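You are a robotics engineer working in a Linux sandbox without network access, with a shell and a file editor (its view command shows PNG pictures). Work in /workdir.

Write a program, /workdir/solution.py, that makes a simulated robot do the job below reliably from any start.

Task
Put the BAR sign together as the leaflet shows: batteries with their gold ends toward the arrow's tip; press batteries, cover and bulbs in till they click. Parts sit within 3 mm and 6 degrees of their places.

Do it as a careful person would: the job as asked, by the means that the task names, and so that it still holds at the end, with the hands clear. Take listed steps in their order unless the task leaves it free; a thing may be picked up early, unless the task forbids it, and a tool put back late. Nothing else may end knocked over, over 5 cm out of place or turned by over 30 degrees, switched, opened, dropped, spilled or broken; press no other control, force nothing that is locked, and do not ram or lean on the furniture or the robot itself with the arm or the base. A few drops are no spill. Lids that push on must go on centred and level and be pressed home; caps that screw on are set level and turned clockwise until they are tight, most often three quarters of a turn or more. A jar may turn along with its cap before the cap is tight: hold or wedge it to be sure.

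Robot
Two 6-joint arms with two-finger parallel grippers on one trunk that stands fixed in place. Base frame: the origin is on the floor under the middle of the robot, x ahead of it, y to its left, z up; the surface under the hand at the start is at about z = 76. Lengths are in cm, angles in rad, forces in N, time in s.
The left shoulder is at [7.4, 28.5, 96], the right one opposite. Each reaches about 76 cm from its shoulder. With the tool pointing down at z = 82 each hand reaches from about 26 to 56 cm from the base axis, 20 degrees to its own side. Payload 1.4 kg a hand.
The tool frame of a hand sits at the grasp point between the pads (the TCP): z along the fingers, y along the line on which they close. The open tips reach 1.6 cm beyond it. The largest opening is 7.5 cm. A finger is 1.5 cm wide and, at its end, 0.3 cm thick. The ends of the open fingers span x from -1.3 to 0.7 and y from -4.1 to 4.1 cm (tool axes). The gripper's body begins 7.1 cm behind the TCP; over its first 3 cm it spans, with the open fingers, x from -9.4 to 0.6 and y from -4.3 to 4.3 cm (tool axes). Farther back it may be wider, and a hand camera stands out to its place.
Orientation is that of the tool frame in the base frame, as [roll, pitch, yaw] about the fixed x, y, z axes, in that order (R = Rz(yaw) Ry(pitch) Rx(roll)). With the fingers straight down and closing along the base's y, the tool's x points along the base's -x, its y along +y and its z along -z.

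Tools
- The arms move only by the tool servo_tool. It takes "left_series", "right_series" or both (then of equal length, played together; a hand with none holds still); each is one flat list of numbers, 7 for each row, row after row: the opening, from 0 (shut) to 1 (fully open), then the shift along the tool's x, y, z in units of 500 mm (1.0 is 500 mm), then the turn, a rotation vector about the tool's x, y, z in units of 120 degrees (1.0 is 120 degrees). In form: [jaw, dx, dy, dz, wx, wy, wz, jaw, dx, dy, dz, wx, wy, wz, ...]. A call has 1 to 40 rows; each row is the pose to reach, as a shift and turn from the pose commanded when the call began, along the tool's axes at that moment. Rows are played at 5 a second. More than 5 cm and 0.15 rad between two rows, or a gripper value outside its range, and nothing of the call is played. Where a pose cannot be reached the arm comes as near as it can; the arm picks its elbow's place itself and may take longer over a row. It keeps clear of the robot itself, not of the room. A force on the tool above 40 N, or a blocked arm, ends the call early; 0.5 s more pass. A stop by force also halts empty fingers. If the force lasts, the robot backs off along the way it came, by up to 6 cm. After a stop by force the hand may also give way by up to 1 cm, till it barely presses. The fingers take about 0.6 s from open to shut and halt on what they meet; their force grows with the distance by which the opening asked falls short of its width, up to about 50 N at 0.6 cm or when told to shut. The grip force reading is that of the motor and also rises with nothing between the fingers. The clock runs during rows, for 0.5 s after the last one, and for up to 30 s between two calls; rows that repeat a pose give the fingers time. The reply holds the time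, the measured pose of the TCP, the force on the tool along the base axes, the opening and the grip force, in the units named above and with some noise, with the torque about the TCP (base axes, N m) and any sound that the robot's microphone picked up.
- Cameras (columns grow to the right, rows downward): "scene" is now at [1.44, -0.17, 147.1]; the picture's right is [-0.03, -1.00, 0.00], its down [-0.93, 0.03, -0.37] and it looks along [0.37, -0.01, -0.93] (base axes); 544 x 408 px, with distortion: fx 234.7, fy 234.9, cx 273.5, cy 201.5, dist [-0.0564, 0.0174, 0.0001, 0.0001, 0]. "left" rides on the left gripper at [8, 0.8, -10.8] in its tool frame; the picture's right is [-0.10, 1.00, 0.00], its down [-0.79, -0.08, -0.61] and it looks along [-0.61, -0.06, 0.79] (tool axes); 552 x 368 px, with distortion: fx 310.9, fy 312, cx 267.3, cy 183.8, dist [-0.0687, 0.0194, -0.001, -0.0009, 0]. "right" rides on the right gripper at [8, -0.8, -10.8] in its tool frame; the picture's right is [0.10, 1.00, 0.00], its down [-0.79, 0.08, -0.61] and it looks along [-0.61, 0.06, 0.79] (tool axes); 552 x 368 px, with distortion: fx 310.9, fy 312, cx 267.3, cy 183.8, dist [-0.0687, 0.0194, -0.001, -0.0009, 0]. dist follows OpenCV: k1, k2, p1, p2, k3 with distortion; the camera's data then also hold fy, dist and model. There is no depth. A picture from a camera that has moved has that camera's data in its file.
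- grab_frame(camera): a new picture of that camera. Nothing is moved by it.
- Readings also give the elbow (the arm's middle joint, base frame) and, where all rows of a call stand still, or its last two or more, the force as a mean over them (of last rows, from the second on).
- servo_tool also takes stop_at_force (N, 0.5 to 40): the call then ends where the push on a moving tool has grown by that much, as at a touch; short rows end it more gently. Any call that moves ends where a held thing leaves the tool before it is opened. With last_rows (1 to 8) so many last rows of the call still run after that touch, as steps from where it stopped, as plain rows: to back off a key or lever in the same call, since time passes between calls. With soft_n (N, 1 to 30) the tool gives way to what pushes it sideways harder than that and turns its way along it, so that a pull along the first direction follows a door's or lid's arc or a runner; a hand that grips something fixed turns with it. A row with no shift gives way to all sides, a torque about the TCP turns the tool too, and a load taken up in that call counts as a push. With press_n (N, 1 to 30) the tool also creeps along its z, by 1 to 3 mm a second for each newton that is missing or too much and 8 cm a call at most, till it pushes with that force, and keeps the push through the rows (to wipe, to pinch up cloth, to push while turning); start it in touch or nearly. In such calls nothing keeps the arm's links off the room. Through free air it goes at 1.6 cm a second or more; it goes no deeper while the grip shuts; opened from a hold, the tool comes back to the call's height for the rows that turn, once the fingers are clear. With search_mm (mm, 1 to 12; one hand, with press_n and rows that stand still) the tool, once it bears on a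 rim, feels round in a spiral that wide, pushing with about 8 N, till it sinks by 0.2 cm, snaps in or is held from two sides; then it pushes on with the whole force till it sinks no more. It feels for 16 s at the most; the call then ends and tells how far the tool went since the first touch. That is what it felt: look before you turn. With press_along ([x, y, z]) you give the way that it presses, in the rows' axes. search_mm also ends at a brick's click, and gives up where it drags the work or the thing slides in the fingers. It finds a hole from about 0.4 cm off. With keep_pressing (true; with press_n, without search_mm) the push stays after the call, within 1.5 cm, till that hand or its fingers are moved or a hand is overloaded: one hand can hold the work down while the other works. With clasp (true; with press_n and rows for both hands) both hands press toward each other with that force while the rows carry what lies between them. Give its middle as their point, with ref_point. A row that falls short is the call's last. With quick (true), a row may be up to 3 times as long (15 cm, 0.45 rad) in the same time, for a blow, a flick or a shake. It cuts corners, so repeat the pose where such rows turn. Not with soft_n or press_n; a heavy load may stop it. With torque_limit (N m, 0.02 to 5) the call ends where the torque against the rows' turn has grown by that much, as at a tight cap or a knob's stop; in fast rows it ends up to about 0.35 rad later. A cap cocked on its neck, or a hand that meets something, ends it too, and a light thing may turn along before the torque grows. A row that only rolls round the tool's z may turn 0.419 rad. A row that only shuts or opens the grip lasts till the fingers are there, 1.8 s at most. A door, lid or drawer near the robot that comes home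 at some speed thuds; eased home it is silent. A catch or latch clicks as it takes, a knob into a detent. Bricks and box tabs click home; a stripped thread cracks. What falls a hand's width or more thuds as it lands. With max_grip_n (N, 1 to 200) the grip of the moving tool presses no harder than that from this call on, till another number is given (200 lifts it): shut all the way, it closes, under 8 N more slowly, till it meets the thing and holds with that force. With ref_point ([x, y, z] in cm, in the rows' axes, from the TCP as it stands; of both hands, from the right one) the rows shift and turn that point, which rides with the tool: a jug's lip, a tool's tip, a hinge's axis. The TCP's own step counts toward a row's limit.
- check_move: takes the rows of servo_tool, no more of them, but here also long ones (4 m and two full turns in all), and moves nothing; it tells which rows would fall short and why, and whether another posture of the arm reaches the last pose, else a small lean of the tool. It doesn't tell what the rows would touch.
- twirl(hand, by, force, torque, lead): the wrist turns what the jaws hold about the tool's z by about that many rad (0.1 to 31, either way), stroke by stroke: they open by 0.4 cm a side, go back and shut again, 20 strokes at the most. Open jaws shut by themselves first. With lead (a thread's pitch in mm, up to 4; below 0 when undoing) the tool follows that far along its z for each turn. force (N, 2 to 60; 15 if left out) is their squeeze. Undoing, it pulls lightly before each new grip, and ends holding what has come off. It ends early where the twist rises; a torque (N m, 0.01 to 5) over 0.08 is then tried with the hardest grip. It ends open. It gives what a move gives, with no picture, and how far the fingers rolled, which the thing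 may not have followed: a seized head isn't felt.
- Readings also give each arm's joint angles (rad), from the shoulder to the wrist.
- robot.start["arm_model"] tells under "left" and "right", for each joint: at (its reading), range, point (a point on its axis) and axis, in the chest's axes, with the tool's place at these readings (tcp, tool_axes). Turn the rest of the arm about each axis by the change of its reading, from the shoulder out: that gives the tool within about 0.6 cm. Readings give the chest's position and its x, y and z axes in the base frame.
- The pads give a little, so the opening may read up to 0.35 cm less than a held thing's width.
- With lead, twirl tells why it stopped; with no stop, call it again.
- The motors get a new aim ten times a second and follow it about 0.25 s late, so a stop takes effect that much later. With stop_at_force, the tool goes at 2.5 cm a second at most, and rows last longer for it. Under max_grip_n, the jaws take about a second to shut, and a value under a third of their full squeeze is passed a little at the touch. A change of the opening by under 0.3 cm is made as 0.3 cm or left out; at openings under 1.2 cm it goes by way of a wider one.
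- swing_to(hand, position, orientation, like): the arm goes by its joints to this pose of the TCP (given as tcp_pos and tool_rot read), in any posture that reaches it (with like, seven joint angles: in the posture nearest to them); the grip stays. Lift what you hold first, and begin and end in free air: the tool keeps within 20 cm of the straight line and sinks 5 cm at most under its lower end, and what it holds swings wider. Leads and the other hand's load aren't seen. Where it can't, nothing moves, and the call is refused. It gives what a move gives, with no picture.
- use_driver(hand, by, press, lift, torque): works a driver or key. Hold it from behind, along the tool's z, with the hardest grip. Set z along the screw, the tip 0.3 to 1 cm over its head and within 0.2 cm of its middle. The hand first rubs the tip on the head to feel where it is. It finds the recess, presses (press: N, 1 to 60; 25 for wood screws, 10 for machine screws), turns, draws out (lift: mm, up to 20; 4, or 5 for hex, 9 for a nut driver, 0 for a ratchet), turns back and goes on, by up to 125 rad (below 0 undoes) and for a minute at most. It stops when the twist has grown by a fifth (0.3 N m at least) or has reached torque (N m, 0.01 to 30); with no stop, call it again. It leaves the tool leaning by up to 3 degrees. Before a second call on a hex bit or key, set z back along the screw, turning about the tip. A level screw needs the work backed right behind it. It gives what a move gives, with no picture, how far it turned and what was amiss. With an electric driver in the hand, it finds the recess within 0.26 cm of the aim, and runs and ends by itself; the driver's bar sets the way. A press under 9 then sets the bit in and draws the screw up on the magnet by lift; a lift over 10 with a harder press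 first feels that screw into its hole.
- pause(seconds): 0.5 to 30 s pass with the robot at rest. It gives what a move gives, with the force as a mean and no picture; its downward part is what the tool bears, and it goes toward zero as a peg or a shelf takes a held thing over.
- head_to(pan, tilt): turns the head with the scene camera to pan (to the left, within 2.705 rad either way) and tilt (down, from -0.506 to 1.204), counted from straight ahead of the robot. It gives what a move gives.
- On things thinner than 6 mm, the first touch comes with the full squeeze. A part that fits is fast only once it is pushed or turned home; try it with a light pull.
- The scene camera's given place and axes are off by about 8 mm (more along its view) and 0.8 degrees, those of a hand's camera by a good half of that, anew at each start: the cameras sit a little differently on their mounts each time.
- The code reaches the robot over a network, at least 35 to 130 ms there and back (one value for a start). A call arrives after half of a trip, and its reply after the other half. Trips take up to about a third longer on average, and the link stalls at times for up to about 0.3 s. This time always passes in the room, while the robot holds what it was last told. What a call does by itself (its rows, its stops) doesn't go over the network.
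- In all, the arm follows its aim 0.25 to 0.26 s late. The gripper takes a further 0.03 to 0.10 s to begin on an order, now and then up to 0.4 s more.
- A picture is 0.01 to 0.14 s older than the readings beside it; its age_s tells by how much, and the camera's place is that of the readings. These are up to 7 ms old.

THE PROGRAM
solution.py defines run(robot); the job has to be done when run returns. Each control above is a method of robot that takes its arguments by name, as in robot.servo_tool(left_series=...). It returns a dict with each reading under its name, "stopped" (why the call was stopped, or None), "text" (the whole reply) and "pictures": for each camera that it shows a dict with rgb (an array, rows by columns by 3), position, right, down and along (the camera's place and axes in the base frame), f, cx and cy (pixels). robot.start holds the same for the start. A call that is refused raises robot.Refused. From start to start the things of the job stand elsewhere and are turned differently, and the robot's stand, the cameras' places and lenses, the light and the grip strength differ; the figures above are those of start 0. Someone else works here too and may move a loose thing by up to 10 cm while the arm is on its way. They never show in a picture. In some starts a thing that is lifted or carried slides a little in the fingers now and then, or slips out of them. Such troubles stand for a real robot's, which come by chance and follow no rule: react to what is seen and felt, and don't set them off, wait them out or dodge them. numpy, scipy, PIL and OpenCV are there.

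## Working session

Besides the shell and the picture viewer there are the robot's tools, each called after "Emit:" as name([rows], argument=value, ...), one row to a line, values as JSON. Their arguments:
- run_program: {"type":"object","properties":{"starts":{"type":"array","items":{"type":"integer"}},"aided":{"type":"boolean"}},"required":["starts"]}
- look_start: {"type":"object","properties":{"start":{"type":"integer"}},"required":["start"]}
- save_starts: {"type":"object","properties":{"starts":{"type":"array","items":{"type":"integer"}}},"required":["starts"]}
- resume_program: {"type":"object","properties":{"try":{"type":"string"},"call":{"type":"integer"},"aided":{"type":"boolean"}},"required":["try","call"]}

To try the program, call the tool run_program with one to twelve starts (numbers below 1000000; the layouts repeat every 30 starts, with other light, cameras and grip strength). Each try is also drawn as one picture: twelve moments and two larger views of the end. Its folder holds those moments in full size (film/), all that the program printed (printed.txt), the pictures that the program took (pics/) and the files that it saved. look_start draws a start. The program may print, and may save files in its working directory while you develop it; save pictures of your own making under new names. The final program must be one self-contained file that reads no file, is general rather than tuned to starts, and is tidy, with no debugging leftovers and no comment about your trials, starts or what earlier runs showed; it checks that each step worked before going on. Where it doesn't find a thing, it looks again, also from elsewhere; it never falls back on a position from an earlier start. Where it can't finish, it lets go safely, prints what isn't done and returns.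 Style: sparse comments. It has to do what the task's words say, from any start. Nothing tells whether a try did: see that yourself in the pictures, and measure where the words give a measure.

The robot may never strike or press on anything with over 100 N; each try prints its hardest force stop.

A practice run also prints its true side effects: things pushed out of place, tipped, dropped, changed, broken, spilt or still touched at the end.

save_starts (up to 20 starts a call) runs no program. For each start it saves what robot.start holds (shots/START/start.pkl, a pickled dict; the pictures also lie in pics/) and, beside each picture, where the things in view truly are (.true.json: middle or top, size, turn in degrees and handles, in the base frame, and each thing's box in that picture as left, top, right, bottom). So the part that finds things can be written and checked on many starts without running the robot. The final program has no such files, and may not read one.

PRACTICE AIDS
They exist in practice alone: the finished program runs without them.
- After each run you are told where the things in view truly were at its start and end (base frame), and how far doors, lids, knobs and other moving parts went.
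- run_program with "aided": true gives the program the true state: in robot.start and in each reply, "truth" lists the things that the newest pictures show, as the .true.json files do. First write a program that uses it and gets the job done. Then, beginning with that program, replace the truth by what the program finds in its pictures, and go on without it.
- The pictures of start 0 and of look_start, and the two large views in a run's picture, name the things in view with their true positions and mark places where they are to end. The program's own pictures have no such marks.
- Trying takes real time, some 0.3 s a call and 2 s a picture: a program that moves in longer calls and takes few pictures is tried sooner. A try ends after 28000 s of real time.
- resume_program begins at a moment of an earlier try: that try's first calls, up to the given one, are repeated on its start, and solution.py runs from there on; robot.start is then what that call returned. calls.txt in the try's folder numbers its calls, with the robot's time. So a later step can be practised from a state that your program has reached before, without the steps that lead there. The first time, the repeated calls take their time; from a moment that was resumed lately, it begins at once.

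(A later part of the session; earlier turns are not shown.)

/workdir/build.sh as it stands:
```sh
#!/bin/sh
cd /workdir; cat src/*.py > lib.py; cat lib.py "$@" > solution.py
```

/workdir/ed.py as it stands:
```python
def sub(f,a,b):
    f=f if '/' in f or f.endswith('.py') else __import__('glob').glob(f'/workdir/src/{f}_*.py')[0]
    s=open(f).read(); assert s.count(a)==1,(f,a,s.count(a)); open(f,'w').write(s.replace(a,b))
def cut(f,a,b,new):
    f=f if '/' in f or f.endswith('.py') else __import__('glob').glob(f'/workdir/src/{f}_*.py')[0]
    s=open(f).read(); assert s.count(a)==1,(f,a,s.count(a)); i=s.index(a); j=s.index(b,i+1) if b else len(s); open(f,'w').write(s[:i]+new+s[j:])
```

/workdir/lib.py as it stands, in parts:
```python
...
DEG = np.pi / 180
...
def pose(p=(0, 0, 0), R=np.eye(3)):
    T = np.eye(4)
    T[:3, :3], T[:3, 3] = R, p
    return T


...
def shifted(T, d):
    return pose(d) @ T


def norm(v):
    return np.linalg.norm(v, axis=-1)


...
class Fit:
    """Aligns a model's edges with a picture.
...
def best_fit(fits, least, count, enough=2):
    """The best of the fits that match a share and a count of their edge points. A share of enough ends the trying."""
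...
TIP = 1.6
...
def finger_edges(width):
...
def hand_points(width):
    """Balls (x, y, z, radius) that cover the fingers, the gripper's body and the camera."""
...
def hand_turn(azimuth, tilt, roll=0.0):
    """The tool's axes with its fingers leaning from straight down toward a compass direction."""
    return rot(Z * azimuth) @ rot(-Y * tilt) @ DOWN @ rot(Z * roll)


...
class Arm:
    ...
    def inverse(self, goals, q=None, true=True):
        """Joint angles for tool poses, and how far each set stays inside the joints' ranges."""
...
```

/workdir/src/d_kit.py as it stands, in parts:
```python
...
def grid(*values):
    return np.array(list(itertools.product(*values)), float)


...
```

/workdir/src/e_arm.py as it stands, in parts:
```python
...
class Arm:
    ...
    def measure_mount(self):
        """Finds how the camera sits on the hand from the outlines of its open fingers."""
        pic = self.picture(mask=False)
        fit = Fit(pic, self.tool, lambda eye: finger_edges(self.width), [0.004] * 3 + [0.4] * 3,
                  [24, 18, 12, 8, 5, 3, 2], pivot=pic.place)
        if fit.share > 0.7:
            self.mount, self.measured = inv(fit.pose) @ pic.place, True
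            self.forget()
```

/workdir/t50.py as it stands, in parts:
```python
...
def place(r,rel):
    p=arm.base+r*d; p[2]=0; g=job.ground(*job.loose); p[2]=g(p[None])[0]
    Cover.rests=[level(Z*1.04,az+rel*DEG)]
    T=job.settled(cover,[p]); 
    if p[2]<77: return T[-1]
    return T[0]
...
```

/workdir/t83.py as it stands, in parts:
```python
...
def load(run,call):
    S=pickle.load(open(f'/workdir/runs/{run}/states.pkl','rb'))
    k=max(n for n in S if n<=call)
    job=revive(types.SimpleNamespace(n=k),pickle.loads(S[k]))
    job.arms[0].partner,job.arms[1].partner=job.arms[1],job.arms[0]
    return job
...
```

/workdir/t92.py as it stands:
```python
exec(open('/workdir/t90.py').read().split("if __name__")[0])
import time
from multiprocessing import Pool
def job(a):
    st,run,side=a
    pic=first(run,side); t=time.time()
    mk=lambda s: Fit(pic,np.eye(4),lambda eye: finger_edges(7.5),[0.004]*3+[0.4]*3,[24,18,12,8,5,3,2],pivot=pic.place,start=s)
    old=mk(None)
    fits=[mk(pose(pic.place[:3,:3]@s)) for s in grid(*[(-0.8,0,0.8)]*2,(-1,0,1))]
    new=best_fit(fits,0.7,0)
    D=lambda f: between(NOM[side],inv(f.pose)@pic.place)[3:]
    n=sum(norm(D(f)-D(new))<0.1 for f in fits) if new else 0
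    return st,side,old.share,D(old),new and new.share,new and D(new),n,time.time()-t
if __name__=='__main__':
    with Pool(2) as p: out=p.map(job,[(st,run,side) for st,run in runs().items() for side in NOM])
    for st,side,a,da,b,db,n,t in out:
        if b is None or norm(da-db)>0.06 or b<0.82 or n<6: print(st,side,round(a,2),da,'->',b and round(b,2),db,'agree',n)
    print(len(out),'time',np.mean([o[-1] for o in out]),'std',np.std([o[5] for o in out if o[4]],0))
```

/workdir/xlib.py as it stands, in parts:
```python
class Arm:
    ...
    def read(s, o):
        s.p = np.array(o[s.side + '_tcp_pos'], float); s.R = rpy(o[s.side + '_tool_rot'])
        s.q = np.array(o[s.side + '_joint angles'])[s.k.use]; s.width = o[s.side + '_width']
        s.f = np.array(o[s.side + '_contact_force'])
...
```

```bash
cd /workdir && python3 - <<'E'
from ed import *
cut('e',"        fit = Fit(pic, self.tool, lambda eye: finger_edges","            self.mount, self.measured",
'''        guesses = [shifted(self.tool, pic.place[:3, :3] @ off) for off in grid(*[(-0.8, 0, 0.8)] * 2, (-1, 0, 1))]
        fit = best_fit((Fit(pic, self.tool, lambda eye: finger_edges(self.width), [0.004] * 3 + [0.4] * 3,
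                            [24, 18, 12, 8, 5, 3, 2], pivot=pic.place, start=guess) for guess in guesses), 0.7, 0)
        if fit:
''')
E
./build.sh; tail -16 src/e_arm.py
sed -n 1,215p src/d_kit.py
```

```text
        pic.place = self.tool @ self.mount
        for piece in hand_outlines(self.width) if mask else []:
            pic.cover(apply(inv(self.mount), piece))
        return pic

    def measure_mount(self):
        """Finds how the camera sits on the hand from the outlines of its open fingers."""
        pic = self.picture(mask=False)
        guesses = [shifted(self.tool, pic.place[:3, :3] @ off) for off in grid(*[(-0.8, 0, 0.8)] * 2, (-1, 0, 1))]
        fit = best_fit((Fit(pic, self.tool, lambda eye: finger_edges(self.width), [0.004] * 3 + [0.4] * 3,
                            [24, 18, 12, 8, 5, 3, 2], pivot=pic.place, start=guess) for guess in guesses), 0.7, 0)
        if fit:
            self.mount, self.measured = inv(fit.pose) @ pic.place, True
            self.forget()


# ---------------------------------------------------------------- the kit
# The sign's frame: x toward the arrow's tip, y toward the letters' tops, z up from the board.

TABLE, BOARD_HEIGHT, TRAY_TOP = 76.0, 1.2, 1.8
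FACE, RIM, FRAME_TOP, SOCKET_TOP, HOLDER_TOP = 1.9, 2.69, 2.456, 3.135, 3.28
OUTLINE = np.array([(-17.6, -7.08), (7.7, -7.08), (7.7, -11.02), (18.12, 0), (7.7, 11.02), (7.7, 7.08), (-17.6, 7.08)])
HOLDER, SLOTS = -13.27, (1.49, -1.49)
FRAMES = {'B': -5.8, 'A': -0.41, 'R': 4.99}
SOCKETS = {'white': [(0, 5), (10.2, 0), (0, -5)], 'yellow': [(9.6, 6), (-8.5, 5), (15, 0), (9.6, -6), (-8.5, -5)]}
ALL_SOCKETS = SOCKETS['white'] + SOCKETS['yellow']
SEATS = [('battery', pose((HOLDER, v, 2.78))) for v in SLOTS] + [('cover', pose((HOLDER, 0, FACE + 1.04)))]
SEATS += [('tile ' + letter, pose((u, 0, FACE + 0.86))) for letter, u in FRAMES.items()]
SEATS += [(colour + ' bulb', pose((u, v, SOCKET_TOP + 1.77))) for colour in SOCKETS for u, v in SOCKETS[colour]]
FACES = [pose(R=rot(quarters * np.pi / 2)) for quarters in (0 * X, 2 * X, X, -X, Y, -Y)]
LETTERS = {
    'B': [[(-1.16, 0.12), (0.32, 0.12), (0.72, 0.34), (0.91, 0.78), (0.91, 1.16), (0.72, 1.6), (0.32, 1.8), (-1.16, 1.8),
           (-1.16, -1.8), (0.42, -1.8), (0.93, -1.55), (1.15, -1.12), (1.15, -0.58), (0.93, -0.15), (0.32, 0.12)]],
    'A': [[(-1.26, -1.81), (0, 1.81), (1.26, -1.81)], [(-0.86, -0.71), (0.86, -0.71)]],
    'R': [[(-1.15, -1.84), (-1.15, 1.8), (0.41, 1.8), (0.88, 1.57), (1.1, 1.11), (1.1, 0.61), (0.88, 0.17), (0.41, -0.08),
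           (-1.15, -0.08)], [(0.05, -0.08), (1.15, -1.84)]],
}


def grid(*values):
    return np.array(list(itertools.product(*values)), float)


def outline(vertices, spacing):
    """Points round a polygon, and their outward directions."""
    _, P, _, out = zip(*loop('', vertices, 1, spacing))
    return np.vstack(P), np.vstack(out)


def tube(axis, heights, radius, n=8):
    """Points on a cylinder, and their normals."""
    out = np.array([rot(axis * angle) @ Y for angle in np.arange(n) * 2 * np.pi / n])
    return np.vstack([h * axis + radius * out for h in heights]), np.tile(out, (len(heights), 1))


def box_marks(colour, half):
    sides, rim = [], []
    for k, a, t in itertools.product(range(3), (-1, 1), (-0.8, 0, 0.8)):
        along, first, second = np.roll(np.eye(3), -k, 0) * [[1], [a], [1]]
        sides += [((along * t + first + second * u) * half, first) for u in (-0.8, 0, 0.8)]
        for b, angle in itertools.product((-1, 1), (0.3, 0.785, 1.27)):
            rim.append(((along * t + first + b * second) * half, first * np.cos(angle) + b * second * np.sin(angle)))
    return [Mark('on', colour, *zip(*sides)), Mark('around', colour, *zip(*rim))]


class Board:
    """The green mat with the bulbs' tray. Its origin is the middle of its top."""
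    pose, half = None, np.array([38.5, 15.0, BOARD_HEIGHT / 2])
    tray = block((14, -13.6, 0), (36, -3.8, TRAY_TOP))
    screen = [tray]
    holes = grid((16, 22, 28, 34), (-11.6, -5.8), [TRAY_TOP])
    backdrop = [block((-70, 18, 4), (70, 40, 30)), block((-40, 16, -2), (26, 40, 4)), block((11.7, 16.2, -2), (27.6, 40, 13.5))]
    sign_room = block((-38.5, -14, 0), (9, 15, 6))
    solid = [block(-half * (1, 1, 2), half * (1, 1, 0)), tray]
    solid += [block(p - (0.3, 0.15, 0), p + (0.3, 0.15, 0.3)) for p in grid((-32.3, -29.3, -23.7, -20.7), (-12.6, -10.8), [0])]

    def __init__(self):
        inside, out = outline(rectangle(0, 38.5, 15, 0), 3)
        tray = grid(np.linspace(15, 35, 6), (-12.8, -8.7, -4.6), [TRAY_TOP])
        self.marks = [Mark('on', 'green', inside - 0.9 * out, Z), Mark('off', 'green', inside + 0.9 * out, Z),
                      Mark('on', 'green', inside - 2.5 * out, Z), Mark('off', 'green', tray, Z)]

    def edges(self, eye):
        tray = placed(self.tray[0], lambda eye: box_edges('wood', self.tray[1], 0, eye, 0.6), eye)
        return loop('green', rectangle(0, 38.5, 15, 0), 1, 1.0) + tray


class Sign:
    pose, sure = None, False

    def __init__(self, parts):
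        self.parts = parts
        self.fittings = [block((u - 0.9, v - 0.9, FACE), (u + 0.9, v + 0.9, SOCKET_TOP)) for u, v in ALL_SOCKETS]
        self.fittings += [block((u - 0.2, -2.6, FACE), (u + 0.2, 2.6, HOLDER_TOP)) for u in (HOLDER - 2.76, HOLDER + 2.76)]
        self.frames = [block((-8.45, v - 0.2, FACE), (7.63, v + 0.2, FRAME_TOP)) for v in (-2.94, 2.94)]
        self.frames += [block((u - 0.2, -3, FACE), (u + 0.2, 3, FRAME_TOP)) for u in (-8.24, -3.1, 2.29, 7.43)]
        for a, b in zip(OUTLINE, np.roll(OUTLINE, -1, 0)):
            wall = level(np.r_[(a + b) / 2, RIM / 2], heading(b - a))
            self.fittings.append((wall, np.array([norm(b - a) / 2, 0.12, RIM / 2])))
        self.floors = [block((-17.6, -7.08, 0), (10, 7.08, FACE)), block((-8.45, -3.14, 0), (7.63, 3.14, FRAME_TOP)),
                       block((HOLDER - 2.96, -2.6, 0), (HOLDER + 2.96, 2.6, 2.06)),
                       (level((12.5, 0, FACE / 2), np.pi / 4), np.array([3.9, 3.9, FACE / 2]))]
        self.solid = self.fittings + self.floors
        self.solid += [block((HOLDER + u - 0.25, -2.55, 0), (HOLDER + u + 0.25, 2.55, 2.85)) for u in (-1.6, 1.6)]
        rim, out = outline(np.c_[OUTLINE, np.full(7, FACE)], 1.5)
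        sockets = np.c_[ALL_SOCKETS, np.full(8, 2.6)]
        holder = grid(HOLDER + np.array([-2, 0, 2]), (-1.8, 0, 1.8), [2.3])
        self.marks = [Mark('on', 'red', rim - 1.1 * out + 0.3 * Z, Z), Mark('off', 'red', rim + 1.1 * out + 0.5 * Z, Z),
                      Mark('off', 'red', np.vstack([sockets, holder]), Z)]

    @property
    def screen(self):
        return self.fittings + [box for part in self.parts if part.fitted for box in carried(part.seat, part.screen)]

    def socket_edges(self, top, eye):
        near, steep = unit((eye - top) * (1, 1, 0)), unit(eye - top)[2]
        edges = [arc('on red', top + (FACE - SOCKET_TOP) * Z, Z, near, 0.966)]
        if steep < 0.55:
            edges += placed(pose(top), lambda eye: drum_edges('hole', Z, FACE - SOCKET_TOP, 0, 0.966, eye, []), eye)
        for part in self.parts:
            if part.fitted and norm(part.seat[:2, 3] - top[:2]) < 1:
                return edges + placed(part.seat, part.globe, eye)
        return edges + [arc('on red', top, Z, -near, 0.966), arc('hole', top, Z, -near, 0.62, n=6)] * int(steep > 0.3)

    def edges(self, eye):
        slabs = {part.name: part for part in self.parts if part.fitted and isinstance(part, Slab)}
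        edges = loop('bright', rectangle(FRAMES['A'], 8.04, 3.14, FRAME_TOP))
        for letter, u in FRAMES.items():
            edges += [] if 'tile ' + letter in slabs else loop('bright', rectangle(u, 2.235, 2.736, FRAME_TOP), -1)
        for s in () if 'cover' in slabs else (-1, 1):
            z = FACE if s * eye[1] > 2.59 else 2.06
            edges.append(line('on red', (HOLDER - 2.5, s * 2.59, z), (HOLDER + 2.5, s * 2.59, z), s * Y))
            z = FACE if s * (eye[0] - HOLDER) > 2.96 else HOLDER_TOP
            edges.append(line('on red', (HOLDER + s * 2.96, -2.5, z), (HOLDER + s * 2.96, 2.5, z), s * X))
        for part in slabs.values():
            edges += trimmed(placed(part.seat, part.edges, eye), lambda P: P[:, 2] > FRAME_TOP + 0.15)
        edges = trimmed(edges, lambda P: unit(eye - P)[:, 2] > 0.3) + loop('ridge', np.c_[OUTLINE, np.full(7, RIM)])
        return edges + [edge for u, v in ALL_SOCKETS for edge in self.socket_edges(np.array([u, v, SOCKET_TOP]), eye)]


class Part:
    """A loose part.

    rests are the ways it can lie on a surface, stances those in which it is set down, and twins the turns that
    leave it looking the same. entry is its height above the seat where it may first touch; below caught it is in.
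    holds are tool poses in the part's frame, each with the width that it spans and a cost; skewed ones are good
    enough only for fetching it. rolls are turns that the closing fingers may give it. A lost part may lie any
    way up; mirages are the places where the last searches for it went in vain. shortfalls are heights above the
    seat from which a new grip can take it home, should the fingertips touch bottom first.
    """
    pose, seat, axis, sure, lost, mirages, clicks, tips = None, None, None, False, False, (), True, True
    twins, skewed, faces, rolls, leans, homes = [np.eye(4)], [], [], [], [0], np.zeros((0, 4, 4))
    room, relay, blur, shortfalls = 1.6, 5.0, 0.06, np.zeros(1)
    spread, play = (0.1, 0.1, 0.15, 0.4, 0.4, 0.3), np.array([0.04, 0.1, 0.06, 0.22, 0.15, 0.22])

    @property
    def fitted(self):
        return self.seat is not None

    @property
    def fallen(self):
        return self.pose is not None and slant(self.pose) > 0.8

    @property
    def ready(self):
        """Whether it can go straight to its seat; a slab has first to be seen face up."""
        return self.axis is not None or not self.fallen

    @property
    def solid(self):
        return [(np.eye(4), self.half)]

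    @property
    def screen(self):
        return [(np.eye(4), self.half)] if self.fitted else [(B, half + 0.16) for B, half in self.solid]

    @property
    def rests(self):
        return self.lying(FACES[:1])

    @property
    def stances(self):
        return self.rests

    @property
    def hull(self):
        return np.vstack([apply(B, grid(*[np.linspace(-1, 1, 3 + 2 * (h > 2)) for h in half[:2]], (-1, 1)) * half)
                          for B, half in self.solid])

    def lying(self, faces):
        return [level(-Z * apply(face, self.hull)[:, 2].min(), yaw) @ face for face in faces for yaw in np.arange(16) * np.pi / 8]

    def tidy(self, T):
        """Of the poses that look the same, the most upright."""
        return T

    def sided(self, pic, T, before):
        """The fitted pose, turned over if the picture's shading shows what its outline cannot."""
        return T

    def pinched(self, grip):
        """What closing fingers make of the part's pose in the tool's frame: they centre it and square it up."""
        square = min((s * grip[:3, k] for k in self.faces for s in (-1, 1)), key=lambda axis: -axis[1], default=Y)
        return pose(grip[:3, 3] * (1, 0, 1), rot(np.cross(square, Y)) @ grip[:3, :3])

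    def unspun(self, T, before):
        """The pose without any spin about a round part's own axis since before, for no picture shows that."""
        if self.axis is None:
            return T
        old, new = before[:3, self.axis], T[:3, self.axis]
        return pose(T[:3, 3], rot(unit(np.cross(old, new)) * bend(old, new)) @ before[:3, :3])

    @staticmethod
    def awkwardness(turns):
        return np.array([25 * (1 - T[2, 2]) for T in turns])


class Slab(Part):
    faces, leans = [0, 1, 2], np.array([0, -12, 12, -24, 24]) * DEG

    def __init__(self):
        self.holds = self.pinches([0], range(0, 71, 5))
        self.twisted = self.pinches([-30, -20, -15, -10, -5, 5, 10, 15, 20, 30], range(20, 71, 5))

    @property
    def rests(self):
        return self.lying(FACES if self.lost else FACES[:1])

    @property
    def stances(self):
        """One that lies face down is first stood on its edge, and from there laid face up."""
```

```bash
cd /workdir && cat > t93.py <<'E'
exec(open('/workdir/t90.py').read().split("if __name__")[0])
arm=Arm(R,'right'); print(arm.points, norm(np.diff(arm.points,axis=0)), norm(arm.tool_at_zero[:3,3]-arm.points[-1])); print(arm.limits)
for roll in (0,np.pi,np.pi/2,-np.pi/2):
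  for w in (0,7.5):
    out=[]
    for tilt in range(40,86,5):
        turn=hand_turn(0,tilt*DEG,roll); b=hand_points(w); P=b[:,:3]@turn.T
        tip=turn@np.array([0.2,0,TIP])
        # lowest tip height so that everything stays over the mat (far behind the tips) / table
        need=np.where(P[:,0]<tip[0]-7,77.2,76)+b[:,3]+0.2-P[:,2]
        z=max(need.max(),77.3-tip[2])
        rs=np.arange(60,85,0.1); T=np.array([pose((arm.base[0]+r,arm.base[1],z),turn) for r in rs])
        m=arm.inverse(T)[1]; ok=rs[m>0.002]
        out.append(f'{tilt}:{(ok.max()+tip[0]) if len(ok) else 0:.1f}@{z+tip[2]:.1f}')
    print(round(roll,1),w,' '.join(out))
E
python3 t93.py; python3 -c "
import json
for t in json.load(open('shots/168/pics/000_scene.true.json')): print(t) if isinstance(t,dict) and any(k in t['name'] for k in ('cover','pencil','sorter','magaz','stack','crank')) else None
" | cut -c1-400
```

```text
[[  5.98 -30.    91.92]
 [  7.31 -31.5   96.01]
 [  8.15 -32.45 122.38]
 [ 24.86 -51.32 123.18]
 [ 27.51 -54.32 115.81]
 [ 24.88 -51.39 112.25]] [ 4.55 26.4  25.22  8.38  5.3 ] 13.810535833196335
[[-2.58  3.02]
 [-1.54  2.06]
 [ 0.24  3.05]
 [-1.54  1.54]
 [ 0.03  3.11]
 [-2.06  2.06]]
0 0 40:66.4@77.3 45:68.4@77.3 50:70.2@77.3 55:71.9@78.5 60:73.5@79.8 65:74.9@81.2 70:76.0@82.5 75:77.1@83.8 80:78.0@85.1 85:78.6@86.3
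0 7.5 40:66.4@77.3 45:68.4@77.3 50:70.2@77.3 55:71.9@78.5 60:73.5@79.8 65:74.9@81.2 70:76.0@82.5 75:77.1@83.8 80:78.0@85.1 85:78.6@86.3
3.1 0 40:0.0@77.3 45:0.0@78.0 50:0.0@79.1 55:0.0@80.3 60:0.0@81.4 65:0.0@82.5 70:0.0@83.5 75:0.0@84.5 80:0.0@85.5 85:0.0@86.5
3.1 7.5 40:0.0@77.3 45:0.0@78.0 50:0.0@79.1 55:0.0@80.3 60:0.0@81.4 65:0.0@82.5 70:0.0@83.5 75:0.0@84.5 80:0.0@85.5 85:0.0@86.5
1.6 0 40:69.9@77.3 45:71.5@77.3 50:72.9@77.3 55:74.2@77.3 60:75.3@77.3 65:76.1@77.7 70:76.7@78.5 75:77.1@79.4 80:77.5@80.3 85:77.4@81.4
1.6 7.5 40:69.8@78.8 45:71.5@79.0 50:73.0@79.3 55:74.3@79.5 60:75.5@79.7 65:76.4@80.2 70:77.1@80.9 75:77.5@81.8 80:77.9@82.6 85:77.9@83.3
-1.6 0 40:69.8@77.3 45:71.5@77.3 50:72.9@77.3 55:74.2@77.3 60:75.3@77.3 65:76.1@77.7 70:76.7@78.5 75:77.1@79.4 80:77.4@80.3 85:77.4@81.4
-1.6 7.5 40:69.8@78.8 45:71.5@79.0 50:73.0@79.3 55:74.3@79.5 60:75.5@79.7 65:76.4@80.2 70:77.1@80.9 75:77.5@81.8 80:77.9@82.6 85:77.9@83.3
```

```bash
cd /workdir && ./build.sh && cmp lib.py solution.py && cp solution.py solution_079.py && rm -rf src_bak_079 && cp -r src src_bak_079 && awk 'length>130' solution.py | wc -l
```

```text
0
```

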